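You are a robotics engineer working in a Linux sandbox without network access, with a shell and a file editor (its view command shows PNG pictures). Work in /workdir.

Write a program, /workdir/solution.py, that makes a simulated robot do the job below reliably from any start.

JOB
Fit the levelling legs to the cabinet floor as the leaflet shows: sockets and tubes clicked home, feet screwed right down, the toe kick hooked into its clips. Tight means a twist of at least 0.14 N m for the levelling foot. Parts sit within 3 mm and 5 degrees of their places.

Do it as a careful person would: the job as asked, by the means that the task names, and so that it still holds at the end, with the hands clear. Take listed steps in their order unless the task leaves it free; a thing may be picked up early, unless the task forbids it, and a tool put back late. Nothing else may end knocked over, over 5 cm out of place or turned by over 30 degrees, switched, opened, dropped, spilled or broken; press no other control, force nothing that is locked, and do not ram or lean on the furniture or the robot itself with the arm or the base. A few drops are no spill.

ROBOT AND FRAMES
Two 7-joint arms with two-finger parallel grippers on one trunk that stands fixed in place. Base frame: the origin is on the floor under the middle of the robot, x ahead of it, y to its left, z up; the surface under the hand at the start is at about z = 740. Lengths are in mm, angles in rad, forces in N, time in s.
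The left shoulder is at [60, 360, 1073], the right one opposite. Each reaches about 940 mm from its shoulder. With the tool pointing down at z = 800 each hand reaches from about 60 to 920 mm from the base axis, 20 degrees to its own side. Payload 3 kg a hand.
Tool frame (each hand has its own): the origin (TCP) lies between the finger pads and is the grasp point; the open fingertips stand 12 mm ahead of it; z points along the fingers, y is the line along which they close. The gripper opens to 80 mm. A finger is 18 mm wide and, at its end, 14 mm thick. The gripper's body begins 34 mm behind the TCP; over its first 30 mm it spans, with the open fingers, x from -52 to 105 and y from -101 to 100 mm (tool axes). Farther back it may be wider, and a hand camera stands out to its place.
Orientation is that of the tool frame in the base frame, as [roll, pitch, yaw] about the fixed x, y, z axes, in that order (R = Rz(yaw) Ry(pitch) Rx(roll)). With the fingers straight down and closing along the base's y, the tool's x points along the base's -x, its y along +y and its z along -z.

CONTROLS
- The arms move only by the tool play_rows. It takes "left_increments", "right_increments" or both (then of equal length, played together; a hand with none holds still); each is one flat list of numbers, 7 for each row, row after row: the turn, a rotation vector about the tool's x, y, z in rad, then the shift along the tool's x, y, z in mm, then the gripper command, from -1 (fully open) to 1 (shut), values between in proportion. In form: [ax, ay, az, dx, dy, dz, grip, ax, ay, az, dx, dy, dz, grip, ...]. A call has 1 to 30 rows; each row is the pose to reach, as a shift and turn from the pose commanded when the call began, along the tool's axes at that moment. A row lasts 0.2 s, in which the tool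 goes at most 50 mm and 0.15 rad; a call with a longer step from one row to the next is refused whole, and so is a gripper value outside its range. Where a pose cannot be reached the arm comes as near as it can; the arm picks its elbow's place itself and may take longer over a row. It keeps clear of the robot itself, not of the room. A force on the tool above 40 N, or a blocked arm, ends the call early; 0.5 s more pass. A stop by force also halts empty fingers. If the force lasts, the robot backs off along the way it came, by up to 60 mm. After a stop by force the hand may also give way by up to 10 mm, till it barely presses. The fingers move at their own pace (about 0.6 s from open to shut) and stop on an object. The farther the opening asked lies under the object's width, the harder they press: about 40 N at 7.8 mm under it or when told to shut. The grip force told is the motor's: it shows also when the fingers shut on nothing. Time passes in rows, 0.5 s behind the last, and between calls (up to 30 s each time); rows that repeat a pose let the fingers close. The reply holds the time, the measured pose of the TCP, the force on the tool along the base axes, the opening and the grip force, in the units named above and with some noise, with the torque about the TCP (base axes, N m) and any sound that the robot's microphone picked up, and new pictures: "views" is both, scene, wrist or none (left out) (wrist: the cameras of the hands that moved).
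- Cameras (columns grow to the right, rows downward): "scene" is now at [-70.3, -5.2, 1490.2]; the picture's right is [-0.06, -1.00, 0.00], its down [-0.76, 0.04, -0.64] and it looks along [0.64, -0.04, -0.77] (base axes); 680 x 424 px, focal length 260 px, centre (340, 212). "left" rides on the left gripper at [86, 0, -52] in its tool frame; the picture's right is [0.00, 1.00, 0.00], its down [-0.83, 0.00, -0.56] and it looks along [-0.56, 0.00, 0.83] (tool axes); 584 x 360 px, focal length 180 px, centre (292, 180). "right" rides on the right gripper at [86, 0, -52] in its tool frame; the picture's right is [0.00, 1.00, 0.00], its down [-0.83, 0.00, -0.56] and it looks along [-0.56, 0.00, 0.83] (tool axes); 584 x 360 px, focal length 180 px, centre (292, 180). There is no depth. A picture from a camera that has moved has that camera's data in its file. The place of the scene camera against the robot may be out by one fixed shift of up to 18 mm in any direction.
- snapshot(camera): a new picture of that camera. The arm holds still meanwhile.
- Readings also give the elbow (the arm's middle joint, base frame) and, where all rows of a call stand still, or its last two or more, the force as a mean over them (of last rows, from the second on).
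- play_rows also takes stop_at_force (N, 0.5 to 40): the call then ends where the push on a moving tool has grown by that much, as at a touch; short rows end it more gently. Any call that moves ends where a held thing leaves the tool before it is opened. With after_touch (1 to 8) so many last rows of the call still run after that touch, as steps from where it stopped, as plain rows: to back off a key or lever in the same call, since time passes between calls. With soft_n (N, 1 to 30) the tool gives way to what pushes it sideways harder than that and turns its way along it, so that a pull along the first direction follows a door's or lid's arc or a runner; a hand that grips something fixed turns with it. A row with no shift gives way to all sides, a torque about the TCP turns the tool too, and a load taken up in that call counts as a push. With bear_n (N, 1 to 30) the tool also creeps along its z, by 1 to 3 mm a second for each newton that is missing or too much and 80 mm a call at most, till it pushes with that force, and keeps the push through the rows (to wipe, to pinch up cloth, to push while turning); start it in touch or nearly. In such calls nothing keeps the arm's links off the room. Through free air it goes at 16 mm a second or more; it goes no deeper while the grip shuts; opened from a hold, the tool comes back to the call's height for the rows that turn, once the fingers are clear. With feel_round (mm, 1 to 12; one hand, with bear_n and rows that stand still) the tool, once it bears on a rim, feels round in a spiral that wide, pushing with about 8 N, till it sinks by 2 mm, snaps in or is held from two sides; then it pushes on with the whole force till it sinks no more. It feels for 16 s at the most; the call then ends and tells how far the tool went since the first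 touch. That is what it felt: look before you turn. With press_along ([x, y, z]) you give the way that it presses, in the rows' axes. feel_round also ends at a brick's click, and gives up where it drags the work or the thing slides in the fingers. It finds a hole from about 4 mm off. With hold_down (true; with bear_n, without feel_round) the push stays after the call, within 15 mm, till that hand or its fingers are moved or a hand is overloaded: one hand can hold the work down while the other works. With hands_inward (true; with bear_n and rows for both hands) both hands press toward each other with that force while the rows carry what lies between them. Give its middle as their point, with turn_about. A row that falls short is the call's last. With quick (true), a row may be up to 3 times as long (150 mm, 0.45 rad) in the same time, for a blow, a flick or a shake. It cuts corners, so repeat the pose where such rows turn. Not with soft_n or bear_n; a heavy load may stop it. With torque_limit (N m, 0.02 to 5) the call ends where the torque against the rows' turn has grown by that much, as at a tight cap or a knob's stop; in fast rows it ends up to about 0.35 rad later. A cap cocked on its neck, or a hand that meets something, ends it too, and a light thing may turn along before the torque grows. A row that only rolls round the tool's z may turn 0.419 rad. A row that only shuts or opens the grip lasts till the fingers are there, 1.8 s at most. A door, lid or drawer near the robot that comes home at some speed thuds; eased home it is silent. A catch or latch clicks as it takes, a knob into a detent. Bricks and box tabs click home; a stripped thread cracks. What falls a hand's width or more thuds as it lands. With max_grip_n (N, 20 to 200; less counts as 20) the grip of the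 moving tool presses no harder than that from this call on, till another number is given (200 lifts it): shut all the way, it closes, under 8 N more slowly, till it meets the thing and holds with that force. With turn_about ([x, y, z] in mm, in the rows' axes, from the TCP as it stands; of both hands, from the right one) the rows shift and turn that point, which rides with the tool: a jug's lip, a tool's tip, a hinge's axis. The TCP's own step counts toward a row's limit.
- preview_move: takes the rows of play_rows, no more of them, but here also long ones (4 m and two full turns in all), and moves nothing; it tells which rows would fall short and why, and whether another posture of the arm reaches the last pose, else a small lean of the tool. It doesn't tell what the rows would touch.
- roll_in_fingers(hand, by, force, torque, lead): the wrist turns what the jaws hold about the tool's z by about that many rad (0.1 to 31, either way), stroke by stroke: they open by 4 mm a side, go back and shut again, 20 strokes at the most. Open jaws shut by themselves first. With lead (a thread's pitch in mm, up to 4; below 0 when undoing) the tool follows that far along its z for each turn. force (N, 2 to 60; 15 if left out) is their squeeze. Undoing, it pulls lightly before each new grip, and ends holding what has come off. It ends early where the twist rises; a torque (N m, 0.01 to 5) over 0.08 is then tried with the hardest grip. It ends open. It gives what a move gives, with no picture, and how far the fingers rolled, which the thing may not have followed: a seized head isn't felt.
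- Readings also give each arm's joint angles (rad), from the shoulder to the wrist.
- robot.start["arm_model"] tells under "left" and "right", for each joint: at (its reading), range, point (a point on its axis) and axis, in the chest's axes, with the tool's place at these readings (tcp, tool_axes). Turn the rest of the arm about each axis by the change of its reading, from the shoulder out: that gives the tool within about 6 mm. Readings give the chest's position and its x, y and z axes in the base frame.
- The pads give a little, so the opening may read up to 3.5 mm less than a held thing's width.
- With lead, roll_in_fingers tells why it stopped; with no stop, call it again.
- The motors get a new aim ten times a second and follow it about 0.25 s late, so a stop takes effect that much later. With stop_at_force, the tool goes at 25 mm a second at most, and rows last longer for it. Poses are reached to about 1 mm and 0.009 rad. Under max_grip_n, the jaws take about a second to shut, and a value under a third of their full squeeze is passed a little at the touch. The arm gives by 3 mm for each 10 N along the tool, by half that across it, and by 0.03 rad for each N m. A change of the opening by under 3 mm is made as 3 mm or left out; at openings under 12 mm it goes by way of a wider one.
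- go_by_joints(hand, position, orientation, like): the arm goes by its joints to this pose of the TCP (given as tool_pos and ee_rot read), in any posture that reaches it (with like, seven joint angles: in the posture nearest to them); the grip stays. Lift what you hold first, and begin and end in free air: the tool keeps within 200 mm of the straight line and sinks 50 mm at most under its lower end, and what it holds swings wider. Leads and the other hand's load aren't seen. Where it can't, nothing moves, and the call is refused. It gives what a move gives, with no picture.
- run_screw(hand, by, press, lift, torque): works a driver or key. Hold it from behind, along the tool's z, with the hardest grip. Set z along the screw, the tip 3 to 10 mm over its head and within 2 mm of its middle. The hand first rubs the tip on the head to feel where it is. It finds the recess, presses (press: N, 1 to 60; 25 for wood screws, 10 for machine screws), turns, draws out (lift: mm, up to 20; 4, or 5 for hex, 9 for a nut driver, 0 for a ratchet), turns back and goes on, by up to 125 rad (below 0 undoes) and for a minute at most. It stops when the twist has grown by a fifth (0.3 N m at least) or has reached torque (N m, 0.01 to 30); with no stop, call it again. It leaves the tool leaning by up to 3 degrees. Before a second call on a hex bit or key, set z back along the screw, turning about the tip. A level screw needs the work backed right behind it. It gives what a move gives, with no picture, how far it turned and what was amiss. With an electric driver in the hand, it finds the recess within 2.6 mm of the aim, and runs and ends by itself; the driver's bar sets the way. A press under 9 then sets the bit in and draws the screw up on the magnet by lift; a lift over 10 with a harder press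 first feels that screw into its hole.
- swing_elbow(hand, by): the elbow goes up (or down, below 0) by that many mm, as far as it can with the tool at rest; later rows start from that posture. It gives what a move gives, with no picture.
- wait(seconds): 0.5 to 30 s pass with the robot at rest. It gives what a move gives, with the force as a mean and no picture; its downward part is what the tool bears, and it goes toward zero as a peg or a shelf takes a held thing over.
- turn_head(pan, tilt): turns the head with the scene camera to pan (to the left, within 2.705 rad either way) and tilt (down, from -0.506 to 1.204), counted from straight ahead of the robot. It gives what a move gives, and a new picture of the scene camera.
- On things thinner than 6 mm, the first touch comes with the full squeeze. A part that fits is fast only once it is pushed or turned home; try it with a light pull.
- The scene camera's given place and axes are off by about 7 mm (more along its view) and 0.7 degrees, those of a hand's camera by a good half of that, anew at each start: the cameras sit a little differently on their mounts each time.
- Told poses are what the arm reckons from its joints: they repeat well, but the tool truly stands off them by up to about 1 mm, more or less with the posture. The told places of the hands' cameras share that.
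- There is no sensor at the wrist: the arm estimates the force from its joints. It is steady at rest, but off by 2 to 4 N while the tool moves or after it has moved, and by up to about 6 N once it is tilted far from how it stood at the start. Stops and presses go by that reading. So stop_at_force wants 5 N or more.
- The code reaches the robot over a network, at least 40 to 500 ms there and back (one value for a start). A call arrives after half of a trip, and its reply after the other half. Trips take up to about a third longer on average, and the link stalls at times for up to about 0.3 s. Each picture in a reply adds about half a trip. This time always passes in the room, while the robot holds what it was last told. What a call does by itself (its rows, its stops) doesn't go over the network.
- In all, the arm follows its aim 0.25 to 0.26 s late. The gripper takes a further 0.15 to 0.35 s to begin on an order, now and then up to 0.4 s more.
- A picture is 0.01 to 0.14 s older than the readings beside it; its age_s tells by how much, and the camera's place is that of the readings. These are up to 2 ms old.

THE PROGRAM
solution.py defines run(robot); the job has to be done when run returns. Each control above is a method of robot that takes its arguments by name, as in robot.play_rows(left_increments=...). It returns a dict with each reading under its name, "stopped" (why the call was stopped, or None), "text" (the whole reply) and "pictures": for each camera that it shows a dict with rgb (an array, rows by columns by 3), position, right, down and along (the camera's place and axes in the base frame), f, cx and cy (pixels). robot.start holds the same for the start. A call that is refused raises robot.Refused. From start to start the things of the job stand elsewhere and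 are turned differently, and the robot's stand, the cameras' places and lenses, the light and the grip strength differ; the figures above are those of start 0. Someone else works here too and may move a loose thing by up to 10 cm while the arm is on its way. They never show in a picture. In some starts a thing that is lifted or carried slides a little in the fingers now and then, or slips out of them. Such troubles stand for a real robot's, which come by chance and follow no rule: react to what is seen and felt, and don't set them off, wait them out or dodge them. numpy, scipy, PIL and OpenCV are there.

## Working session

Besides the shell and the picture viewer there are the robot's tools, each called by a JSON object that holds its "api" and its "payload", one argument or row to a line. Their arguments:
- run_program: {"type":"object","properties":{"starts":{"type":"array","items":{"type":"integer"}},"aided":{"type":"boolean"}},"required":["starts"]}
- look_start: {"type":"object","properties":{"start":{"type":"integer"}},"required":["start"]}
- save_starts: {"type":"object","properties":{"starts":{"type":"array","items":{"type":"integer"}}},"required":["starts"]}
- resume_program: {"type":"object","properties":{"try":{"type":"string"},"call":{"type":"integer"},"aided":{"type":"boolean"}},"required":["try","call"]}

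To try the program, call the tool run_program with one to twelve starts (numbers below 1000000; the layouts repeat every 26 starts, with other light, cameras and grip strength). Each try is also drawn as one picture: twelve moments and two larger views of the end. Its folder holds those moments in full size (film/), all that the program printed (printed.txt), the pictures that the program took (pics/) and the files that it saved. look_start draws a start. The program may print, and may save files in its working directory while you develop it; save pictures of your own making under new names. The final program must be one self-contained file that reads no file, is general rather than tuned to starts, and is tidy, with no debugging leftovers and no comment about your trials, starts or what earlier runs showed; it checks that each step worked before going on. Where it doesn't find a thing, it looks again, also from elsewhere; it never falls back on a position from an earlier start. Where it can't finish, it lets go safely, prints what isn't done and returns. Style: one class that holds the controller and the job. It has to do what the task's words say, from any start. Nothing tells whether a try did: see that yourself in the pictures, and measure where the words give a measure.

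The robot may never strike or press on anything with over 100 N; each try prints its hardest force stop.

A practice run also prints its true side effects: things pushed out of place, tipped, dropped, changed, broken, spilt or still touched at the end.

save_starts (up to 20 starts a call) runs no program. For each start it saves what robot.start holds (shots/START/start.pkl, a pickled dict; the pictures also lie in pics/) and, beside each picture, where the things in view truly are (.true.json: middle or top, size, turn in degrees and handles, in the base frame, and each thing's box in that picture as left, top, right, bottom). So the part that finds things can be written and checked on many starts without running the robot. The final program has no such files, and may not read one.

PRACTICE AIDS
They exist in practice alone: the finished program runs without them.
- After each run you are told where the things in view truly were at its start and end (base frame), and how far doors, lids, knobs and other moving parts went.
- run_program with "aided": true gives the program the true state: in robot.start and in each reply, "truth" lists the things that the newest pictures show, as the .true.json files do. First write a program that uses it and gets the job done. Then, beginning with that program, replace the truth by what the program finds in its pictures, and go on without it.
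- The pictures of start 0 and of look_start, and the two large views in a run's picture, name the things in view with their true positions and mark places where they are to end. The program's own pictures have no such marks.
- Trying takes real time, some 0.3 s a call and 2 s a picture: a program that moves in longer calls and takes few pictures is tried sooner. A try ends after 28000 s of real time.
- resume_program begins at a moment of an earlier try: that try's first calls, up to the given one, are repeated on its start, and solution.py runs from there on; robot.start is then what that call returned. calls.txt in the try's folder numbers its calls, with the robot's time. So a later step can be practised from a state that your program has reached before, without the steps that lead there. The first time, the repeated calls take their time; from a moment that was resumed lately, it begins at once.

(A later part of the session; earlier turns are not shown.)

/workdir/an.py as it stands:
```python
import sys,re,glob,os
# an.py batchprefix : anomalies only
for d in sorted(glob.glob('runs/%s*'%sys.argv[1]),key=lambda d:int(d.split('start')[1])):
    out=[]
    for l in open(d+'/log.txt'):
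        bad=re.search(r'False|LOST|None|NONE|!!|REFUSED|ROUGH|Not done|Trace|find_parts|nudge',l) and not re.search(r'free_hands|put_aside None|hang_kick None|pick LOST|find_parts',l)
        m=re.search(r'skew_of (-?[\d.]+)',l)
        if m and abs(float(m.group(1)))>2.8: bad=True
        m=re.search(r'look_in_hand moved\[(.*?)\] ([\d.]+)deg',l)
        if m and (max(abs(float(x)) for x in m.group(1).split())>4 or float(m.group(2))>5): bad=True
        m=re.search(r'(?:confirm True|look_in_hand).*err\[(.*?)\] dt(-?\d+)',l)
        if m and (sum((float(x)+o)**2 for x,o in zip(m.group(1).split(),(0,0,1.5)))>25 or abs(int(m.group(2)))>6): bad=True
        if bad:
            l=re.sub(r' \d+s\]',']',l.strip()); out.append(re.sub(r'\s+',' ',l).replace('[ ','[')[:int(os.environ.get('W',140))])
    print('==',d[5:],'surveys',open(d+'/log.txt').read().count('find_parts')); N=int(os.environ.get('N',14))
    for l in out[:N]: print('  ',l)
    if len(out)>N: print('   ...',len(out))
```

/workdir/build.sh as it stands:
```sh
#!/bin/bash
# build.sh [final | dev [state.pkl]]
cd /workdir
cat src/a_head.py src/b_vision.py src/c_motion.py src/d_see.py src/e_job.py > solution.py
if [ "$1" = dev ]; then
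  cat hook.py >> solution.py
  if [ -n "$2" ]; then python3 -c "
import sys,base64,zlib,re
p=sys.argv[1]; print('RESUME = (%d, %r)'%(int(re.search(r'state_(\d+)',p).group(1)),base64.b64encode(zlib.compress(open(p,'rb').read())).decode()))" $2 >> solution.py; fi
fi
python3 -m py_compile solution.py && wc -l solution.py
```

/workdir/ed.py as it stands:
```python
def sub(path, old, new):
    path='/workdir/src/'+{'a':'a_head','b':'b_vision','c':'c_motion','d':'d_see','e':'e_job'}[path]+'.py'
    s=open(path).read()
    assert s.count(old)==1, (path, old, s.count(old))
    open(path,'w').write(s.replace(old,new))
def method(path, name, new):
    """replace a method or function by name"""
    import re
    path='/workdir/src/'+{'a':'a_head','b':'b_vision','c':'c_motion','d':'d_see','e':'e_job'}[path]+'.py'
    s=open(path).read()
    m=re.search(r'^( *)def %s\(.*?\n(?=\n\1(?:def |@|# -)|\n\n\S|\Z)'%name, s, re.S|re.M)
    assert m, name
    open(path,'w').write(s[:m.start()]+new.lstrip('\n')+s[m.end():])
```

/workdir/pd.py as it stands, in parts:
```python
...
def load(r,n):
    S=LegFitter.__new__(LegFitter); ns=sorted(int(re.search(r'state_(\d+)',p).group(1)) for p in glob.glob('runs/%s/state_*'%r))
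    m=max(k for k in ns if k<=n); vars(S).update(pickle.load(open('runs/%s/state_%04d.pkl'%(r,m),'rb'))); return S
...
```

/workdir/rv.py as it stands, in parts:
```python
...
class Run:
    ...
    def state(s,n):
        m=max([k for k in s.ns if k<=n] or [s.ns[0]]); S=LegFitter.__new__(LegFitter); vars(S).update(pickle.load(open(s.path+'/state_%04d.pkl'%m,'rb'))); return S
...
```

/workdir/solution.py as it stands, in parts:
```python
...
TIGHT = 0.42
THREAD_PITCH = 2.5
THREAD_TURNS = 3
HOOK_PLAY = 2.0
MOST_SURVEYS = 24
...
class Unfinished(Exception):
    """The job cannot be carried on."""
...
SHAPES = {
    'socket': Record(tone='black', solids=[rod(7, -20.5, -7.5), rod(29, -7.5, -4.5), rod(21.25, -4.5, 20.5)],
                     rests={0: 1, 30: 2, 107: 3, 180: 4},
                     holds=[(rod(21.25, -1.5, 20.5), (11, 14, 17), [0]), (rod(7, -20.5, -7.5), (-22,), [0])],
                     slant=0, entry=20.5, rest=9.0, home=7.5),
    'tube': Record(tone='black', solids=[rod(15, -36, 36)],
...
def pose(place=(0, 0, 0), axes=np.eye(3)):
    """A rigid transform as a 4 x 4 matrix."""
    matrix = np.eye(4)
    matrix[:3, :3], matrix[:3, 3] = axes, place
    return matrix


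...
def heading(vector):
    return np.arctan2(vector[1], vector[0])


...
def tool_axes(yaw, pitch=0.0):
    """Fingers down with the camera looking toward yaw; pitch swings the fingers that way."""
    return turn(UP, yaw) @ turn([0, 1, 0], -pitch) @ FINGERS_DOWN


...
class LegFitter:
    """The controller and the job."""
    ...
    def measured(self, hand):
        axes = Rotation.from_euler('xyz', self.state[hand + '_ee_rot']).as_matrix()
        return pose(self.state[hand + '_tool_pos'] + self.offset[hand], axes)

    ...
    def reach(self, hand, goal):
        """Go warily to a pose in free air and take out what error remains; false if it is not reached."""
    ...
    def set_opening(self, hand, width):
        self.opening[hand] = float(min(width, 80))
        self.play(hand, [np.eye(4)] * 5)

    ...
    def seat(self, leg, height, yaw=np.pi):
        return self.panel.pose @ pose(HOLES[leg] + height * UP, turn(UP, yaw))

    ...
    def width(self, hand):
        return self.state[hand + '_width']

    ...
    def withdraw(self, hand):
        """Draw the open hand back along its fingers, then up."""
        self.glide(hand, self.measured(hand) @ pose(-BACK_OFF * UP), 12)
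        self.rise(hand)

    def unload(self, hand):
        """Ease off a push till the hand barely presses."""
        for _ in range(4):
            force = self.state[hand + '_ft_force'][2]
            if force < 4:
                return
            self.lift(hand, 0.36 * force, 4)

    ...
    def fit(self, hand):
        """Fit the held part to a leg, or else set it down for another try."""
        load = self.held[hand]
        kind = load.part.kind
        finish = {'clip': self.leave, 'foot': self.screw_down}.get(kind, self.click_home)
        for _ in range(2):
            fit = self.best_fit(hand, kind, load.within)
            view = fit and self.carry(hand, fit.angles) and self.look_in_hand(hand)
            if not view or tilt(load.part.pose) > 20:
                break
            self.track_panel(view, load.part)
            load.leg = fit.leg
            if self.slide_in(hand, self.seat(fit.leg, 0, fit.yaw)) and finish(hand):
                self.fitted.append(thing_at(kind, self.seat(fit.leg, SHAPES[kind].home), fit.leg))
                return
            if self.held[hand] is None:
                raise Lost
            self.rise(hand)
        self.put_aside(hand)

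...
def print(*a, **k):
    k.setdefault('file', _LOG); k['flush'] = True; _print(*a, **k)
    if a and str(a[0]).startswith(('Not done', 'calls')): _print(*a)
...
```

```bash
cd /workdir; python3 - <<'E'
from ed import *
sub('a', "THREAD_TURNS = 3\n", "THREAD_ANGLE = 6 * np.pi\n")
method('e', 'screw_down', '''    def roll(self, hand, by, torque):
        """Turn a foot on its thread and let it go; gives the angle rolled and whether it came up tight."""
        rolled, sign, stopped = 0.0, float(np.sign(by)), ''
        while rolled < abs(by) - 0.5 and 'torque' not in stopped and self.width(hand) > 55:
            self.state = self.robot.roll_in_fingers(hand=hand, by=sign * min(abs(by) - rolled, 22),
                                                    lead=sign * THREAD_PITCH, torque=torque)
            rolled, stopped = rolled + max(abs(self.state['fingers rolled']), 1), self.state['stopped'] or ''
        self.set_opening(hand, 74)
        return rolled, 'torque' in stopped

    def screw_down(self, hand):
        """Turn the foot in from the middle of its tube till it is tight; if it binds early, start it anew."""
        self.unload(hand)
        load, self.held[hand] = self.held[hand], None
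        self.set_opening(hand, 62)
        for _ in range(2):
            axes = tool_axes(heading(-self.measured(hand)[:3, 0]))
            self.reach(hand, pose(self.seat(load.leg, SHAPES['foot'].rest + 13)[:3, 3], axes))
            rolled, tight = self.roll(hand, 2.4 * THREAD_ANGLE, TIGHT)
            if not tight or rolled > 0.8 * THREAD_ANGLE:
                self.withdraw(hand)
                return tight
            self.roll(hand, -rolled - 3, 2 * TIGHT)
        raise Unfinished('a foot binds before it is down, and the toe kick is not fitted')
''')
E
./build.sh dev runs/029_start120/state_0626.pkl; cat >> solution.py <<'E'
_ro = LegFitter.roll; THREAD_ANGLE = 28
def _ro2(S, h, by, t):
    global THREAD_ANGLE
    r = _ro(S, h, by, t); print('roll', by, r)
    if by < 0: THREAD_ANGLE = 6 * np.pi
    return r
LegFitter.roll = _ro2
_sq = LegFitter.square_clips
LegFitter.square_clips = lambda S: _sq(S) if len(S.fitted) > 13 else None
E
grep -h "roll_in" runs/02[29]*/trace.txt | grep -o " w[0-9.]* " | sort | uniq -c | sort -k2 | head -3
```

```text
1790 solution.py
      1  w71.5 
      4  w71.6 
      5  w71.7 
```

{"api": "resume_program", "payload": {
  "try": "runs/029_start120",
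  "call": 626,
  "aided": true
}}

```text
start 120: the program ran to its end; ended at 1897 s after 99 calls; force stops 0; side effects: none; picture: runs/031_start120/film.png
truly, at the start (base frame, mm): toe kick clip middle [506.0, -260.0, 749.0], turned -99.0 degrees; toe kick clip middle [621.0, -328.0, 749.0], turned -30.0 degrees; toe kick board middle [665.0, -480.0, 791.0], turned 0.0 degrees; leg socket middle [691.0, 284.0, 766.0], turned -90.0 degrees; leg tube middle [562.0, 167.0, 755.0], turned -125.0 degrees; levelling foot middle [718.0, -549.0, 760.0], turned -44.0 degrees; leg socket middle [691.0, 196.0, 766.0], turned -90.0 degrees; leg tube middle [489.0, 215.0, 755.0], turned 114.0 degrees; levelling foot middle [852.0, -182.0, 760.0], turned -124.0 degrees; leg socket middle [773.0, 340.0, 761.0], turned -97.0 degrees; leg tube middle [652.0, 133.0, 755.0], turned -5.0 degrees; levelling foot middle [857.0, -39.0, 760.0], turned 129.0 degrees; leg socket middle [847.0, 187.0, 760.0], turned 12.0 degrees; leg tube middle [603.0, 264.0, 755.0], turned -5.0 degrees; levelling foot middle [512.0, -410.0, 760.0], turned 102.0 degrees; cabinet floor panel middle [660.0, -60.0, 749.0], turned -90.0 degrees
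truly, at the end (base frame, mm): toe kick clip middle [609.0, 39.0, 795.0], turned -90.0 degrees; toe kick clip middle [609.0, -161.0, 795.0], turned -90.0 degrees; toe kick board middle [575.0, -62.0, 804.0], turned -90.0 degrees; leg socket middle [750.0, 39.0, 766.0], turned -91.0 degrees; leg tube middle [750.0, 39.0, 800.0], turned 89.0 degrees; levelling foot middle [620.0, 39.0, 834.0], turned -57.0 degrees; leg socket middle [620.0, -161.0, 766.0], turned 0.0 degrees; leg tube middle [620.0, 39.0, 800.0], turned 111.0 degrees; levelling foot middle [620.0, -161.0, 834.0], turned -50.0 degrees; leg socket middle [620.0, 39.0, 766.0], turned 166.0 degrees; leg tube middle [750.0, -161.0, 800.0], turned -76.0 degrees; levelling foot middle [750.0, -161.0, 834.0], turned 143.0 degrees; leg socket middle [750.0, -161.0, 766.0], turned -15.0 degrees; leg tube middle [620.0, -161.0, 800.0], turned -112.0 degrees; levelling foot middle [750.0, 39.0, 834.0], turned -2.0 degrees
calls 725 rss 154 time 1897 cpu 4
```

```bash
cd /workdir; grep "roll" runs/031_start120/trace.txt runs/031_start120/log.txt -h | cut -c1-250; tail -22 runs/031_start120/trace.txt | cut -c1-140; ./build.sh dev
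```

```text
648 1559s roll_in_fingers r {'by': 22.0, 'torque': 0.42}  -> [749.8, -161.4, 848.5] F[-0.5, 0.5, 1.0] w72.6 ['fingers rolled: 17.453', 'strokes: 7']
649 1586s roll_in_fingers r {'by': 22.0, 'torque': 0.42}  -> [749.8, -161.4, 848.1] F[-1.3, 0.4, 1.0] w72.3 ['fingers rolled: 1.239', 'strokes: 3', 'stopped: the twist at the wrist rose to the torque asked for']
651 1660s roll_in_fingers r {'by': -21.692, 'torque': 0.84}  -> [749.2, -162.1, 855.7] F[-0.1, 0.4, 1.1] w71.7 ['fingers rolled: -16.93', 'strokes: 6']
652 1679s roll_in_fingers r {'by': -4.7620000000000005, 'torque': 0.84}  -> [750.0, -161.0, 861.4] F[-1.3, 0.0, 0.1] w47.7 ['fingers rolled: -3.159', 'strokes: 2', 'stopped: it has come off its thread and is still held']
655 1762s roll_in_fingers r {'by': 22.0, 'torque': 0.42}  -> [749.9, -161.2, 846.5] F[-1.0, 0.5, 1.3] w72.0 ['fingers rolled: 19.932', 'strokes: 8', 'stopped: the twist at the wrist rose to the torque asked for']
roll 67.2 (18.692, True)
roll -21.692 (20.089, False)
roll 45.23893421169302 (19.932, True)
702 1852s go_by_joints r   -> [515.1, -62.0, 986.4] F[0.9, 0.4, 0.4] w27.8 
703 1853s wait r   -> [515.2, -62.0, 986.4] F[0.8, 0.4, 0.4] w27.8 
705 1856s go_by_joints r   -> [422.5, -341.8, 1023.0] F[-1.0, 1.1, 1.5] w27.8 
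706 1858s go_by_joints r   -> [329.3, -620.2, 1009.8] F[0.5, 1.1, 0.8] w27.8 
707 1860s go_by_joints l   -> [449.1, 292.8, 976.9] F[3.0, 1.0, -1.9] w79.7 
708 1863s go_by_joints l   -> [570.6, -32.6, 892.6] F[0.1, -1.2, 0.2] w79.7 
709 1866s play_rows l  5x[0. 0. 0. 0.] -> [570.5, -32.6, 892.5] F[0.3, -1.3, 0.2] w39.7 
710 1867s play_rows l {'stop_at_force': 12} 1x[-0.8 -0.7  9.3  0. ] -> [569.4, -33.8, 883.9] F[1.0, -1.0, 0.5] w39.7 
711 1870s play_rows l {'stop_at_force': 12} 5x[ 0.5  0.4 45.7  0. ] -> [569.4, -33.3, 837.9] F[1.9, -0.3, 0.6] w39.7 
712 1872s play_rows l  5x[0. 0. 0. 1.] -> [569.8, -33.3, 838.0] F[1.7, 0.4, 0.4] w11.8 
713 1873s play_rows l {'stop_at_force': 15} 4x[3.6 0.  0.  1. ] -> [569.6, -29.2, 838.0] F[0.2, -0.1, -0.6] w11.8 
714 1875s play_rows l {'stop_at_force': 15} 3x[-2.5  0.2 -0.   1. ] -> [569.6, -31.8, 837.8] F[1.6, 1.8, -1.2] w11.8 
715 1877s play_rows l  5x[0. 0. 0. 0.] -> [569.6, -31.8, 837.8] F[0.8, 2.0, -1.3] w40.0 
716 1879s play_rows l  4x[ -0.   0. -45.   0.] -> [569.8, -32.5, 883.2] F[3.8, 0.1, -2.7] w40.0 
717 1880s play_rows l  1x[ 0.   0.  -9.4  0. ] -> [569.4, -32.2, 891.7] F[3.9, 0.0, -1.8] w40.0 
718 1883s go_by_joints l   -> [449.6, 293.3, 976.3] F[1.7, -0.6, -0.4] w40.0 
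719 1885s go_by_joints l   -> [329.9, 619.6, 1010.5] F[3.8, -2.4, -0.4] w40.0 
720 1888s go_by_joints r   -> [413.0, -340.7, 1019.3] F[-0.1, -0.2, 0.0] w27.8 
721 1890s go_by_joints r   -> [497.0, -62.4, 979.5] F[-0.1, -0.6, 0.8] w27.8 
722 1892s wait r   -> [497.0, -62.4, 979.6] F[-0.3, -0.6, 0.8] w27.8 
724 1894s go_by_joints r   -> [412.8, -342.1, 1020.2] F[0.3, 0.9, 1.6] w27.8 
725 1897s go_by_joints r   -> [329.8, -619.9, 1010.5] F[-0.2, 0.2, 1.1] w27.8 
1789 solution.py
```

{"api": "run_program", "payload": {
  "starts": [200,201,202,203,204,205,206,207,208,209,210,211],
  "aided": false
}}

```text
start 200: the program ran to its end; ended at 1918 s after 943 calls; force stops 0; side effects: none; picture: runs/032_start200/film.png
truly, at the start (base frame, mm): toe kick clip middle [614.0, -234.0, 749.0], turned 27.0 degrees; toe kick clip middle [520.0, -253.0, 749.0], turned -87.0 degrees; toe kick board middle [665.0, -430.0, 791.0], turned 0.0 degrees; leg socket middle [691.0, 334.0, 766.0], turned -90.0 degrees; leg tube middle [602.0, 323.0, 755.0], turned 149.0 degrees; levelling foot middle [908.0, -337.0, 760.0], turned 155.0 degrees; leg socket middle [691.0, 246.0, 766.0], turned -90.0 degrees; leg tube middle [486.0, 266.0, 755.0], turned -168.0 degrees; levelling foot middle [848.0, -46.0, 760.0], turned -18.0 degrees; leg socket middle [779.0, 334.0, 766.0], turned -90.0 degrees; leg tube middle [593.0, 219.0, 755.0], turned 164.0 degrees; levelling foot middle [841.0, -239.0, 760.0], turned 129.0 degrees; leg socket middle [785.0, 182.0, 761.0], turned -27.0 degrees; leg tube middle [769.0, 442.0, 755.0], turned -164.0 degrees; levelling foot middle [615.0, -357.0, 760.0], turned -128.0 degrees; cabinet floor panel middle [660.0, -10.0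, 749.0], turned -90.0 degrees
truly, at the end (base frame, mm): toe kick clip middle [608.0, -110.0, 795.0], turned -90.0 degrees; toe kick clip middle [608.0, 90.0, 795.0], turned -90.0 degrees; toe kick board middle [574.0, -9.0, 804.0], turned -90.0 degrees; leg socket middle [619.0, -110.0, 766.0], turned 0.0 degrees; leg tube middle [749.0, -111.0, 800.0], turned 85.0 degrees; levelling foot middle [750.0, 89.0, 834.0], turned -85.0 degrees; leg socket middle [750.0, 89.0, 766.0], turned -4.0 degrees; leg tube middle [750.0, 89.0, 800.0], turned 114.0 degrees; levelling foot middle [620.0, 90.0, 834.0], turned 56.0 degrees; leg socket middle [620.0, 90.0, 766.0], turned -90.0 degrees; leg tube middle [619.0, -110.0, 800.0], turned 67.0 degrees; levelling foot middle [749.0, -111.0, 834.0], turned -51.0 degrees; leg socket middle [749.0, -111.0, 766.0], turned 11.0 degrees; leg tube middle [620.0, 90.0, 800.0], turned -79.0 degrees; levelling foot middle [619.0, -110.0, 834.0], turned 56.0 degrees
calls 943 rss 314 time 1918 cpu 117

start 201: the program ran to its end; ended at 1705 s after 709 calls; force stops 0; side effects: none; picture: runs/032_start201/film.png
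truly, at the start (base frame, mm): toe kick clip middle [473.0, -211.0, 749.0], turned 44.0 degrees; toe kick clip middle [480.0, -293.0, 749.0], turned -82.0 degrees; toe kick board middle [615.0, -430.0, 791.0], turned 0.0 degrees; leg socket middle [641.0, 334.0, 766.0], turned -90.0 degrees; leg tube middle [479.0, 194.0, 755.0], turned -22.0 degrees; levelling foot middle [928.0, -211.0, 760.0], turned -2.0 degrees; leg socket middle [634.0, 183.0, 761.0], turned -16.0 degrees; leg tube middle [492.0, 255.0, 755.0], turned -2.0 degrees; levelling foot middle [586.0, -324.0, 760.0], turned -88.0 degrees; leg socket middle [791.0, 321.0, 761.0], turned 61.0 degrees; leg tube middle [560.0, 305.0, 776.0], turned -101.0 degrees; levelling foot middle [812.0, -243.0, 760.0], turned -95.0 degrees; leg socket middle [760.0, 195.0, 761.0], turned -147.0 degrees; leg tube middle [466.0, 338.0, 755.0], turned -110.0 degrees; levelling foot middle [834.0, -382.0, 760.0], turned -130.0 degrees; cabinet floor panel middle [610.0, -10.0, 749.0], turned -90.0 degrees
truly, at the end (base frame, mm): toe kick clip middle [558.0, -111.0, 795.0], turned -91.0 degrees; toe kick clip middle [558.0, 89.0, 795.0], turned -91.0 degrees; toe kick board middle [526.0, -10.0, 804.0], turned -90.0 degrees; leg socket middle [699.0, 89.0, 766.0], turned -105.0 degrees; leg tube middle [569.0, 89.0, 800.0], turned 135.0 degrees; levelling foot middle [699.0, 89.0, 834.0], turned 57.0 degrees; leg socket middle [699.0, -111.0, 766.0], turned 107.0 degrees; leg tube middle [699.0, -111.0, 800.0], turned -59.0 degrees; levelling foot middle [569.0, -111.0, 834.0], turned -88.0 degrees; leg socket middle [569.0, -111.0, 766.0], turned 41.0 degrees; leg tube middle [699.0, 89.0, 800.0], turned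 -25.0 degrees; levelling foot middle [699.0, -111.0, 834.0], turned 85.0 degrees; leg socket middle [569.0, 89.0, 766.0], turned 41.0 degrees; leg tube middle [569.0, -111.0, 800.0], turned 52.0 degrees; levelling foot middle [569.0, 89.0, 834.0], turned 57.0 degrees
calls 709 rss 411 time 1705 cpu 84

start 202: the program ran to its end; ended at 1434 s after 624 calls; force stops 0; side effects: none; picture: runs/032_start202/film.png
truly, at the start (base frame, mm): toe kick clip middle [506.0, -219.0, 749.0], turned 125.0 degrees; toe kick clip middle [591.0, -322.0, 749.0], turned -73.0 degrees; toe kick board middle [665.0, -430.0, 791.0], turned 0.0 degrees; leg socket middle [638.0, 445.0, 760.0], turned -164.0 degrees; leg tube middle [547.0, 182.0, 755.0], turned -10.0 degrees; levelling foot middle [605.0, -237.0, 760.0], turned -30.0 degrees; leg socket middle [691.0, 246.0, 766.0], turned -90.0 degrees; leg tube middle [520.0, 288.0, 755.0], turned -14.0 degrees; levelling foot middle [894.0, -363.0, 760.0], turned -64.0 degrees; leg socket middle [739.0, 430.0, 761.0], turned 31.0 degrees; leg tube middle [600.0, 240.0, 755.0], turned -121.0 degrees; levelling foot middle [856.0, 5.0, 760.0], turned -161.0 degrees; leg socket middle [779.0, 246.0, 766.0], turned -90.0 degrees; leg tube middle [593.0, 300.0, 755.0], turned -136.0 degrees; levelling foot middle [850.0, -146.0, 760.0], turned 120.0 degrees; cabinet floor panel middle [660.0, -10.0, 749.0], turned -90.0 degrees
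truly, at the end (base frame, mm): toe kick clip middle [611.0, -110.0, 795.0], turned -90.0 degrees; toe kick clip middle [611.0, 89.0, 795.0], turned -90.0 degrees; toe kick board middle [580.0, -10.0, 804.0], turned -90.0 degrees; leg socket middle [620.0, -111.0, 766.0], turned 0.0 degrees; leg tube middle [750.0, -111.0, 800.0], turned -100.0 degrees; levelling foot middle [621.0, 89.0, 834.0], turned -166.0 degrees; leg socket middle [621.0, 89.0, 766.0], turned 90.0 degrees; leg tube middle [620.0, -111.0, 800.0], turned -45.0 degrees; levelling foot middle [751.0, 89.0, 834.0], turned 177.0 degrees; leg socket middle [750.0, -111.0, 766.0], turned 35.0 degrees; leg tube middle [751.0, 89.0, 800.0], turned 88.0 degrees; levelling foot middle [620.0, -111.0, 834.0], turned 124.0 degrees; leg socket middle [751.0, 89.0, 766.0], turned 90.0 degrees; leg tube middle [621.0, 89.0, 800.0], turned 44.0 degrees; levelling foot middle [750.0, -111.0, 834.0], turned 15.0 degrees
calls 624 rss 278 time 1434 cpu 62

start 203: the program ran to its end; ended at 1473 s after 659 calls; force stops 0; side effects: none; picture: runs/032_start203/film.png
truly, at the start (base frame, mm): toe kick clip middle [471.0, -280.0, 749.0], turned -103.0 degrees; toe kick clip middle [557.0, -376.0, 749.0], turned 72.0 degrees; toe kick board middle [615.0, -480.0, 791.0], turned 0.0 degrees; leg socket middle [687.0, 351.0, 760.0], turned -145.0 degrees; leg tube middle [484.0, 135.0, 755.0], turned -20.0 degrees; levelling foot middle [786.0, -284.0, 760.0], turned 41.0 degrees; leg socket middle [641.0, 196.0, 766.0], turned -90.0 degrees; leg tube middle [496.0, 251.0, 755.0], turned -166.0 degrees; levelling foot middle [600.0, -564.0, 760.0], turned -56.0 degrees; leg socket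 middle [889.0, 203.0, 760.0], turned 44.0 degrees; leg tube middle [513.0, 192.0, 755.0], turned -23.0 degrees; levelling foot middle [801.0, -104.0, 760.0], turned 86.0 degrees; leg socket middle [788.0, 144.0, 761.0], turned -119.0 degrees; leg tube middle [578.0, 270.0, 755.0], turned -67.0 degrees; levelling foot middle [770.0, -401.0, 762.0], turned 10.0 degrees; cabinet floor panel middle [610.0, -60.0, 749.0], turned -90.0 degrees
truly, at the end (base frame, mm): toe kick clip middle [561.0, -160.0, 795.0], turned -90.0 degrees; toe kick clip middle [561.0, 39.0, 795.0], turned -90.0 degrees; toe kick board middle [528.0, -60.0, 804.0], turned -90.0 degrees; leg socket middle [570.0, -161.0, 766.0], turned -55.0 degrees; leg tube middle [570.0, -161.0, 800.0], turned -90.0 degrees; levelling foot middle [570.0, -161.0, 834.0], turned 30.0 degrees; leg socket middle [571.0, 39.0, 766.0], turned -1.0 degrees; leg tube middle [571.0, 39.0, 800.0], turned 66.0 degrees; levelling foot middle [701.0, 39.0, 834.0], turned 18.0 degrees; leg socket middle [701.0, 39.0, 766.0], turned -95.0 degrees; leg tube middle [701.0, 39.0, 800.0], turned -66.0 degrees; levelling foot middle [571.0, 39.0, 834.0], turned 118.0 degrees; leg socket middle [700.0, -161.0, 766.0], turned 124.0 degrees; leg tube middle [700.0, -161.0, 800.0], turned 134.0 degrees; levelling foot middle [700.0, -161.0, 834.0], turned 123.0 degrees
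calls 659 rss 312 time 1473 cpu 71

start 204: the program ran to its end; ended at 1419 s after 608 calls; force stops 0; side effects: none; picture: runs/032_start204/film.png
truly, at the start (base frame, mm): toe kick clip middle [524.0, -237.0, 749.0], turned 71.0 degrees; toe kick clip middle [439.0, -292.0, 749.0], turned 174.0 degrees; toe kick board middle [615.0, -430.0, 791.0], turned 0.0 degrees; leg socket middle [659.0, 396.0, 760.0], turned 163.0 degrees; leg tube middle [513.0, 218.0, 755.0], turned 168.0 degrees; levelling foot middle [808.0, -141.0, 760.0], turned 89.0 degrees; leg socket middle [641.0, 246.0, 766.0], turned -90.0 degrees; leg tube middle [460.0, 334.0, 755.0], turned -48.0 degrees; levelling foot middle [543.0, -348.0, 760.0], turned 0.0 degrees; leg socket middle [773.0, 394.0, 761.0], turned -122.0 degrees; leg tube middle [586.0, 250.0, 755.0], turned -88.0 degrees; levelling foot middle [729.0, -246.0, 763.0], turned -90.0 degrees; leg socket middle [873.0, 293.0, 760.0], turned -80.0 degrees; leg tube middle [552.0, 412.0, 755.0], turned 161.0 degrees; levelling foot middle [502.0, -531.0, 760.0], turned 64.0 degrees; cabinet floor panel middle [610.0, -10.0, 749.0], turned -90.0 degrees
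truly, at the end (base frame, mm): toe kick clip middle [561.0, 91.0, 795.0], turned -91.0 degrees; toe kick clip middle [559.0, -109.0, 795.0], turned -91.0 degrees; toe kick board middle [527.0, -9.0, 804.0], turned -90.0 degrees; leg socket middle [569.0, -109.0, 766.0], turned -107.0 degrees; leg tube middle [570.0, 91.0, 800.0], turned -92.0 degrees; levelling foot middle [569.0, -109.0, 834.0], turned 59.0 degrees; leg socket middle [700.0, 90.0, 766.0], turned 60.0 degrees; leg tube middle [699.0, -110.0, 800.0], turned 134.0 degrees; levelling foot middle [699.0, -110.0, 834.0], turned 76.0 degrees; leg socket middle [570.0, 91.0, 766.0], turned -14.0 degrees; leg tube middle [569.0, -109.0, 800.0], turned -126.0 degrees; levelling foot middle [700.0, 90.0, 834.0], turned -164.0 degrees; leg socket middle [699.0, -110.0, 766.0], turned 45.0 degrees; leg tube middle [700.0, 90.0, 800.0], turned 90.0 degrees; levelling foot middle [570.0, 91.0, 834.0], turned -11.0 degrees
calls 608 rss 314 time 1418 cpu 68

start 205: the program ran to its end; ended at 1583 s after 586 calls; force stops 0; side effects: none; picture: runs/032_start205/film.png
truly, at the start (base frame, mm): toe kick clip middle [466.0, -234.0, 749.0], turned 175.0 degrees; toe kick clip middle [475.0, -339.0, 749.0], turned -171.0 degrees; toe kick board middle [615.0, -430.0, 791.0], turned 0.0 degrees; leg socket middle [641.0, 334.0, 766.0], turned -90.0 degrees; leg tube middle [496.0, 206.0, 755.0], turned -55.0 degrees; levelling foot middle [792.0, -206.0, 760.0], turned 75.0 degrees; leg socket middle [641.0, 246.0, 766.0], turned -90.0 degrees; leg tube middle [532.0, 430.0, 755.0], turned 38.0 degrees; levelling foot middle [758.0, -511.0, 760.0], turned 128.0 degrees; leg socket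 middle [782.0, 398.0, 761.0], turned -5.0 degrees; leg tube middle [565.0, 256.0, 776.0], turned -77.0 degrees; levelling foot middle [562.0, -243.0, 760.0], turned -18.0 degrees; leg socket middle [830.0, 243.0, 760.0], turned 61.0 degrees; leg tube middle [513.0, 339.0, 755.0], turned 153.0 degrees; levelling foot middle [845.0, -297.0, 760.0], turned -98.0 degrees; cabinet floor panel middle [610.0, -10.0, 749.0], turned -90.0 degrees
truly, at the end (base frame, mm): toe kick clip middle [560.0, -110.0, 795.0], turned -90.0 degrees; toe kick clip middle [561.0, 90.0, 795.0], turned -90.0 degrees; toe kick board middle [530.0, -10.0, 804.0], turned -90.0 degrees; leg socket middle [569.0, -110.0, 766.0], turned 44.0 degrees; leg tube middle [569.0, -110.0, 800.0], turned 44.0 degrees; levelling foot middle [699.0, -111.0, 834.0], turned 80.0 degrees; leg socket middle [571.0, 90.0, 766.0], turned 89.0 degrees; leg tube middle [699.0, -111.0, 800.0], turned 67.0 degrees; levelling foot middle [701.0, 89.0, 834.0], turned -13.0 degrees; leg socket middle [699.0, -111.0, 766.0], turned -41.0 degrees; leg tube middle [701.0, 89.0, 800.0], turned 103.0 degrees; levelling foot middle [569.0, -110.0, 834.0], turned 11.0 degrees; leg socket middle [701.0, 89.0, 766.0], turned 110.0 degrees; leg tube middle [571.0, 90.0, 800.0], turned 89.0 degrees; levelling foot middle [571.0, 90.0, 834.0], turned 97.0 degrees
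calls 586 rss 274 time 1583 cpu 69

start 206: the program ran to its end; ended at 1629 s after 686 calls; force stops 0; side effects: none; picture: runs/032_start206/film.png
truly, at the start (base frame, mm): toe kick clip middle [562.0, -119.0, 749.0], turned 172.0 degrees; toe kick clip middle [500.0, -230.0, 749.0], turned 42.0 degrees; toe kick board middle [615.0, -330.0, 791.0], turned 0.0 degrees; leg socket middle [669.0, 494.0, 761.0], turned -152.0 degrees; leg tube middle [438.0, 348.0, 755.0], turned -95.0 degrees; levelling foot middle [641.0, -146.0, 763.0], turned -90.0 degrees; leg socket middle [686.0, 289.0, 761.0], turned -53.0 degrees; leg tube middle [521.0, 474.0, 755.0], turned -2.0 degrees; levelling foot middle [595.0, -234.0, 760.0], turned -63.0 degrees; leg socket middle [763.0, 506.0, 760.0], turned 115.0 degrees; leg tube middle [552.0, 309.0, 755.0], turned 178.0 degrees; levelling foot middle [819.0, 0.0, 760.0], turned 40.0 degrees; leg socket middle [791.0, 301.0, 761.0], turned 18.0 degrees; leg tube middle [565.0, 396.0, 755.0], turned 13.0 degrees; levelling foot middle [797.0, -248.0, 760.0], turned 52.0 degrees; cabinet floor panel middle [610.0, 90.0, 749.0], turned -90.0 degrees
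truly, at the end (base frame, mm): toe kick clip middle [558.0, 191.0, 795.0], turned -90.0 degrees; toe kick clip middle [558.0, -9.0, 795.0], turned -89.0 degrees; toe kick board middle [524.0, 91.0, 804.0], turned -90.0 degrees; leg socket middle [699.0, 191.0, 766.0], turned 123.0 degrees; leg tube middle [569.0, 191.0, 800.0], turned 23.0 degrees; levelling foot middle [699.0, -9.0, 834.0], turned -166.0 degrees; leg socket middle [569.0, -9.0, 766.0], turned 18.0 degrees; leg tube middle [699.0, -9.0, 800.0], turned 171.0 degrees; levelling foot middle [699.0, 191.0, 834.0], turned 37.0 degrees; leg socket middle [699.0, -9.0, 766.0], turned 70.0 degrees; leg tube middle [699.0, 191.0, 800.0], turned 90.0 degrees; levelling foot middle [569.0, 191.0, 834.0], turned -125.0 degrees; leg socket middle [569.0, 191.0, 766.0], turned -119.0 degrees; leg tube middle [569.0, -9.0, 800.0], turned 105.0 degrees; levelling foot middle [569.0, -9.0, 834.0], turned 37.0 degrees
calls 685 rss 308 time 1629 cpu 77

start 207: the program ran to its end; ended at 1343 s after 541 calls; force stops 0; side effects: none; picture: runs/032_start207/film.png
truly, at the start (base frame, mm): toe kick clip middle [556.0, -153.0, 749.0], turned -77.0 degrees; toe kick clip middle [475.0, -178.0, 749.0], turned -12.0 degrees; toe kick board middle [615.0, -380.0, 791.0], turned 0.0 degrees; leg socket middle [642.0, 441.0, 761.0], turned -150.0 degrees; leg tube middle [441.0, 254.0, 755.0], turned -156.0 degrees; levelling foot middle [586.0, -265.0, 757.0], turned -85.0 degrees; leg socket middle [641.0, 296.0, 766.0], turned -90.0 degrees; leg tube middle [475.0, 387.0, 755.0], turned -55.0 degrees; levelling foot middle [753.0, -494.0, 760.0], turned 127.0 degrees; leg socket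 middle [739.0, 450.0, 760.0], turned -169.0 degrees; leg tube middle [558.0, 252.0, 755.0], turned -21.0 degrees; levelling foot middle [741.0, -154.0, 762.0], turned 179.0 degrees; leg socket middle [729.0, 296.0, 766.0], turned -90.0 degrees; leg tube middle [573.0, 334.0, 755.0], turned 64.0 degrees; levelling foot middle [781.0, -269.0, 757.0], turned 66.0 degrees; cabinet floor panel middle [610.0, 40.0, 749.0], turned -90.0 degrees
truly, at the end (base frame, mm): toe kick clip middle [558.0, -59.0, 795.0], turned -90.0 degrees; toe kick clip middle [559.0, 141.0, 795.0], turned -91.0 degrees; toe kick board middle [526.0, 42.0, 804.0], turned -91.0 degrees; leg socket middle [569.0, 141.0, 766.0], turned -55.0 degrees; leg tube middle [699.0, 141.0, 800.0], turned 68.0 degrees; levelling foot middle [699.0, 141.0, 834.0], turned 100.0 degrees; leg socket middle [699.0, 141.0, 766.0], turned -165.0 degrees; leg tube middle [569.0, 141.0, 800.0], turned 22.0 degrees; levelling foot middle [699.0, -59.0, 834.0], turned -23.0 degrees; leg socket middle [699.0, -59.0, 766.0], turned -94.0 degrees; leg tube middle [699.0, -59.0, 800.0], turned -69.0 degrees; levelling foot middle [569.0, 141.0, 834.0], turned 102.0 degrees; leg socket middle [569.0, -59.0, 766.0], turned 0.0 degrees; leg tube middle [569.0, -59.0, 800.0], turned -22.0 degrees; levelling foot middle [569.0, -59.0, 834.0], turned -154.0 degrees
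calls 541 rss 275 time 1343 cpu 53

start 208: the program ran to its end; ended at 1540 s after 681 calls; force stops 1, the hardest at 40 N; side effects: none; picture: runs/032_start208/film.png
truly, at the start (base frame, mm): toe kick clip middle [487.0, -234.0, 749.0], turned -31.0 degrees; toe kick clip middle [546.0, -348.0, 749.0], turned 72.0 degrees; toe kick board middle [615.0, -430.0, 791.0], turned 0.0 degrees; leg socket middle [611.0, 414.0, 760.0], turned -52.0 degrees; leg tube middle [571.0, 297.0, 755.0], turned 104.0 degrees; levelling foot middle [588.0, -268.0, 757.0], turned -154.0 degrees; leg socket middle [641.0, 246.0, 766.0], turned -90.0 degrees; leg tube middle [425.0, 276.0, 755.0], turned 9.0 degrees; levelling foot middle [792.0, -161.0, 760.0], turned -77.0 degrees; leg socket middle [752.0, 411.0, 760.0], turned 44.0 degrees; leg tube middle [555.0, 221.0, 755.0], turned 172.0 degrees; levelling foot middle [770.0, -245.0, 762.0], turned -123.0 degrees; leg socket middle [780.0, 258.0, 761.0], turned -2.0 degrees; leg tube middle [487.0, 426.0, 755.0], turned -64.0 degrees; levelling foot middle [780.0, -373.0, 757.0], turned 103.0 degrees; cabinet floor panel middle [610.0, -10.0, 749.0], turned -90.0 degrees
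truly, at the end (base frame, mm): toe kick clip middle [562.0, 90.0, 795.0], turned -91.0 degrees; toe kick clip middle [559.0, -109.0, 795.0], turned -90.0 degrees; toe kick board middle [530.0, -9.0, 804.0], turned -91.0 degrees; leg socket middle [569.0, -110.0, 766.0], turned -23.0 degrees; leg tube middle [569.0, -110.0, 800.0], turned 99.0 degrees; levelling foot middle [701.0, 89.0, 834.0], turned 13.0 degrees; leg socket middle [571.0, 90.0, 766.0], turned -106.0 degrees; leg tube middle [699.0, -111.0, 800.0], turned 32.0 degrees; levelling foot middle [699.0, -111.0, 834.0], turned -92.0 degrees; leg socket middle [701.0, 89.0, 766.0], turned -2.0 degrees; leg tube middle [701.0, 89.0, 800.0], turned 89.0 degrees; levelling foot middle [571.0, 90.0, 834.0], turned 163.0 degrees; leg socket middle [699.0, -111.0, 766.0], turned -30.0 degrees; leg tube middle [571.0, 90.0, 800.0], turned 20.0 degrees; levelling foot middle [569.0, -110.0, 834.0], turned 41.0 degrees
calls 681 rss 310 time 1540 cpu 82

start 209: the program ran to its end; ended at 1759 s after 670 calls; force stops 0; side effects: none; picture: runs/032_start209/film.png
truly, at the start (base frame, mm): toe kick clip middle [555.0, -274.0, 749.0], turned -5.0 degrees; toe kick clip middle [544.0, -363.0, 749.0], turned -73.0 degrees; toe kick board middle [665.0, -430.0, 791.0], turned 0.0 degrees; leg socket middle [691.0, 334.0, 766.0], turned -90.0 degrees; leg tube middle [534.0, 226.0, 755.0], turned 145.0 degrees; levelling foot middle [849.0, -141.0, 760.0], turned 89.0 degrees; leg socket middle [710.0, 186.0, 761.0], turned -73.0 degrees; leg tube middle [602.0, 458.0, 755.0], turned 115.0 degrees; levelling foot middle [775.0, -502.0, 760.0], turned -127.0 degrees; leg socket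 middle [809.0, 444.0, 760.0], turned -98.0 degrees; leg tube middle [630.0, 199.0, 755.0], turned 102.0 degrees; levelling foot middle [832.0, -229.0, 760.0], turned 162.0 degrees; leg socket middle [936.0, 207.0, 760.0], turned 65.0 degrees; leg tube middle [577.0, 318.0, 755.0], turned -138.0 degrees; levelling foot middle [849.0, -317.0, 760.0], turned 121.0 degrees; cabinet floor panel middle [660.0, -10.0, 749.0], turned -90.0 degrees
truly, at the end (base frame, mm): toe kick clip middle [610.0, -109.0, 795.0], turned -92.0 degrees; toe kick clip middle [611.0, 89.0, 795.0], turned -90.0 degrees; toe kick board middle [578.0, -10.0, 804.0], turned -90.0 degrees; leg socket middle [751.0, 89.0, 766.0], turned 75.0 degrees; leg tube middle [619.0, -110.0, 800.0], turned -92.0 degrees; levelling foot middle [751.0, 89.0, 834.0], turned -103.0 degrees; leg socket middle [621.0, 90.0, 766.0], turned 27.0 degrees; leg tube middle [751.0, 89.0, 800.0], turned 82.0 degrees; levelling foot middle [749.0, -111.0, 834.0], turned -55.0 degrees; leg socket middle [619.0, -110.0, 766.0], turned 67.0 degrees; leg tube middle [749.0, -111.0, 800.0], turned -30.0 degrees; levelling foot middle [619.0, -110.0, 834.0], turned -10.0 degrees; leg socket middle [749.0, -111.0, 766.0], turned -46.0 degrees; leg tube middle [621.0, 90.0, 800.0], turned 44.0 degrees; levelling foot middle [621.0, 90.0, 834.0], turned -43.0 degrees
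calls 669 rss 316 time 1758 cpu 69

start 210: the program ran to its end; ended at 1397 s after 588 calls; force stops 0; side effects: none; picture: runs/032_start210/film.png
truly, at the start (base frame, mm): toe kick clip middle [589.0, -267.0, 749.0], turned -73.0 degrees; toe kick clip middle [608.0, -404.0, 749.0], turned -31.0 degrees; toe kick board middle [665.0, -480.0, 791.0], turned 0.0 degrees; leg socket middle [691.0, 284.0, 766.0], turned -90.0 degrees; leg tube middle [504.0, 228.0, 755.0], turned 64.0 degrees; levelling foot middle [668.0, -564.0, 760.0], turned 73.0 degrees; leg socket middle [691.0, 196.0, 766.0], turned -90.0 degrees; leg tube middle [548.0, 309.0, 755.0], turned -5.0 degrees; levelling foot middle [772.0, -425.0, 762.0], turned 161.0 degrees; leg socket middle [884.0, 340.0, 760.0], turned 147.0 degrees; leg tube middle [595.0, 229.0, 755.0], turned -99.0 degrees; levelling foot middle [850.0, -232.0, 760.0], turned -161.0 degrees; leg socket middle [844.0, 180.0, 761.0], turned -129.0 degrees; leg tube middle [575.0, 390.0, 755.0], turned 176.0 degrees; levelling foot middle [854.0, -359.0, 760.0], turned -93.0 degrees; cabinet floor panel middle [660.0, -60.0, 749.0], turned -90.0 degrees
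truly, at the end (base frame, mm): toe kick clip middle [610.0, 41.0, 795.0], turned -90.0 degrees; toe kick clip middle [608.0, -159.0, 795.0], turned -90.0 degrees; toe kick board middle [577.0, -59.0, 804.0], turned -91.0 degrees; leg socket middle [750.0, 40.0, 766.0], turned -60.0 degrees; leg tube middle [619.0, -159.0, 800.0], turned -46.0 degrees; levelling foot middle [619.0, -159.0, 834.0], turned -31.0 degrees; leg socket middle [619.0, -159.0, 766.0], turned -90.0 degrees; leg tube middle [749.0, -160.0, 800.0], turned -90.0 degrees; levelling foot middle [750.0, 40.0, 834.0], turned -34.0 degrees; leg socket middle [620.0, 41.0, 766.0], turned 175.0 degrees; leg tube middle [750.0, 40.0, 800.0], turned 79.0 degrees; levelling foot middle [749.0, -160.0, 834.0], turned -146.0 degrees; leg socket middle [749.0, -160.0, 766.0], turned -64.0 degrees; leg tube middle [620.0, 41.0, 800.0], turned 45.0 degrees; levelling foot middle [620.0, 41.0, 834.0], turned -105.0 degrees
calls 588 rss 272 time 1397 cpu 63

start 211: the program ran to its end; ended at 1557 s after 611 calls; force stops 0; side effects: none; picture: runs/032_start211/film.png
truly, at the start (base frame, mm): toe kick clip middle [470.0, -182.0, 749.0], turned 180.0 degrees; toe kick clip middle [582.0, -295.0, 749.0], turned 173.0 degrees; toe kick board middle [615.0, -380.0, 791.0], turned 0.0 degrees; leg socket middle [641.0, 384.0, 766.0], turned -90.0 degrees; leg tube middle [482.0, 273.0, 755.0], turned 49.0 degrees; levelling foot middle [463.0, -289.0, 760.0], turned -37.0 degrees; leg socket middle [679.0, 230.0, 761.0], turned 8.0 degrees; leg tube middle [477.0, 408.0, 755.0], turned 146.0 degrees; levelling foot middle [600.0, -484.0, 760.0], turned 86.0 degrees; leg socket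 middle [885.0, 360.0, 760.0], turned -79.0 degrees; leg tube middle [577.0, 300.0, 755.0], turned 65.0 degrees; levelling foot middle [587.0, -184.0, 760.0], turned 21.0 degrees; leg socket middle [788.0, 247.0, 761.0], turned -145.0 degrees; leg tube middle [623.0, 473.0, 755.0], turned 150.0 degrees; levelling foot middle [801.0, -305.0, 760.0], turned 161.0 degrees; cabinet floor panel middle [610.0, 40.0, 749.0], turned -90.0 degrees
truly, at the end (base frame, mm): toe kick clip middle [558.0, 140.0, 795.0], turned -91.0 degrees; toe kick clip middle [558.0, -60.0, 795.0], turned -92.0 degrees; toe kick board middle [525.0, 40.0, 804.0], turned -90.0 degrees; leg socket middle [569.0, 140.0, 766.0], turned -90.0 degrees; leg tube middle [569.0, -60.0, 800.0], turned -23.0 degrees; levelling foot middle [569.0, 140.0, 834.0], turned -6.0 degrees; leg socket middle [699.0, 140.0, 766.0], turned 103.0 degrees; leg tube middle [569.0, 140.0, 800.0], turned 67.0 degrees; levelling foot middle [699.0, -60.0, 834.0], turned 28.0 degrees; leg socket middle [569.0, -60.0, 766.0], turned -48.0 degrees; leg tube middle [699.0, -60.0, 800.0], turned 83.0 degrees; levelling foot middle [569.0, -60.0, 834.0], turned 36.0 degrees; leg socket middle [699.0, -60.0, 766.0], turned 26.0 degrees; leg tube middle [699.0, 140.0, 800.0], turned 90.0 degrees; levelling foot middle [699.0, 140.0, 834.0], turned 56.0 degrees
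calls 611 rss 273 time 1557 cpu 55
```

```bash
cd /workdir; ls start0/pics shots/0 shots/0/pics; python3 -c "
import json,glob
for f in glob.glob('shots/0/pics/*scene*.true.json'):
    d=json.load(open(f)); print(type(d), list(d.keys()) if isinstance(d,dict) else len(d))
    T=d if isinstance(d,list) else d.get('things',d)
    for t in T:
        if any(k in str(t) for k in ('board','clip','panel','place')): print(t)
"; python3 an.py 032
```

```text
shots/0:
pics
start.pkl

shots/0/pics:
000_left.json
000_left.png
000_left.true.json
000_right.json
000_right.png
000_right.true.json
000_scene.json
000_scene.png
000_scene.true.json

start0/pics:
000_left.json
000_left.png
000_right.json
000_right.png
000_scene.json
000_scene.png
<class 'dict'> ['time_s', 'things']
{'name': 'toe kick clip', 'centre': [487.0, -234.0, 749.0], 'size': [40.0, 60.0, 18.0], 'yaw': -31.0, 'tilt': 0, 'foot_top_z': [740.0, 758.0], 'box': [391, 218, 409, 233]}
{'name': 'toe kick clip', 'centre': [547.0, -347.0, 749.0], 'size': [40.0, 60.0, 18.0], 'yaw': 72.0, 'tilt': 0, 'foot_top_z': [740.0, 758.0], 'box': [420, 204, 431, 219]}
{'name': 'toe kick board', 'centre': [615.0, -430.0, 791.0], 'size': [300.0, 22.0, 92.0], 'yaw': 0.0, 'tilt': 0, 'foot_top_z': [745.0, 837.0], 'box': [431, 156, 466, 228]}
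{'name': 'cabinet floor panel', 'centre': [610.0, -10.0, 749.0], 'size': [300.0, 280.0, 18.0], 'yaw': -90.0, 'tilt': 0, 'foot_top_z': [740.0, 758.0], 'box': [296, 176, 380, 234]}
== 032_start200 surveys 5
   !! 296 523s play_rows r 4x[-0.4 0.3 -97.3 1. ] -> [542.6, -13.2, 928.1] F[-0.7, -1.2, -1.3] w0.0 ['stopped in row 4 (right hand): the held t
   [526] look_in_hand moved[-2.5 0. 4.2] 1.3deg w48.1
   !! 543 1032s play_rows r 4x[6.8 -2.5 -97.6 1. ] -> [676.8, -13.4, 919.0] F[-1.2, 0.3, -0.7] w38.0 ['heard: thud', 'stopped in row 4 (right h
   [597] confirm False foot t0 v0.0
   [660] look_in_hand moved[-3.2 0. 8.5] 0.2deg w47.0
   [726] look_in_hand moved[-1.8 -0. 10. ] 3.5deg w47.3
   [790] confirm False foot t0 v0.0
== 032_start201 surveys 3
   [102] confirm False socket t30 v0.0
   [502] draw_up LOST
   !! 503 1076s play_rows r 4x[0.2 0.3 -89. 1. ] -> [832.9, -382.2, 810.1] F[1.3, -2.9, 1.6] w0.0 ['stopped in row 1 (right hand): the held thi
   [568] look_in_hand moved[-0.5 -0. 6.8] 0.6deg w47.1
== 032_start202 surveys 1
   [286] plan right ROUGH tube at[548. 181. 755.] t90 lean0 gap4 cost47 -> rest t89 lean0 at[728. -13.]
== 032_start203 surveys 2
   !! 182 294s play_rows l 5x[-39. 0.5 -109.5 1. ] -> [888.9, 202.0, 890.1] F[-2.4, -1.6, 0.0] w14.8 ['stopped in row 4 (left hand): the held t
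   [183] set_down LOST
== 032_start204 surveys 2
   [335] plan left ROUGH tube at[587. 252. 755.] t90 lean0 gap4 cost47 -> rest t89 lean0 at[633. -7.]
   [466] reach False
== 032_start205 surveys 1
   [466] reach False
   [527] skew_of -3.0deg
== 032_start206 surveys 2
   [324] confirm False tube t89 v1.0
   REFUSED 539 go_by_joints it found no way there; nothing moved
== 032_start207 surveys 1
== 032_start208 surveys 2
   !! 325 576s play_rows r {'stop_at_force': 9} 4x[-0.1 -0.2 21.6 0.1] -> [575.3, 283.1, 758.6] F[-1.3, 0.1, 3.0] w36.4 ['stopped in row 4 (rig
   [445] plan right ROUGH clip at[538. -344. 749.] t0 lean0 gap9 cost22 -> rest t0 lean0 at[501. -11.]
== 032_start209 surveys 2
   !! 184 384s play_rows r 4x[0.9 1.5 -97.7 1. ] -> [550.4, -10.2, 915.6] F[0.2, 0.6, -1.2] w0.0 ['heard: thud', 'stopped in row 4 (right hand)
   REFUSED 371 go_by_joints it found no way there; nothing moved
   [424] look_in_hand moved[2.3 -0.1 5.7] 2.3deg w59.4
== 032_start210 surveys 1
   [160] look_in_hand moved[0.4 0.1 10.2] 1.1deg w40.8
   [323] look_in_hand moved[-4.9 0. 3.3] 1.0deg w28.8
== 032_start211 surveys 1
   [235] look_in_hand moved[-4.2 -0. 2.6] 0.5deg w29.0
   [342] look_in_hand moved[-0.5 -0. -0.6] 6.7deg w38.8
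   [359] plan right ROUGH clip at[581. -307. 748.] t0 lean20 gap3 cost36 -> rest t0 lean19 at[498. 40.]
```

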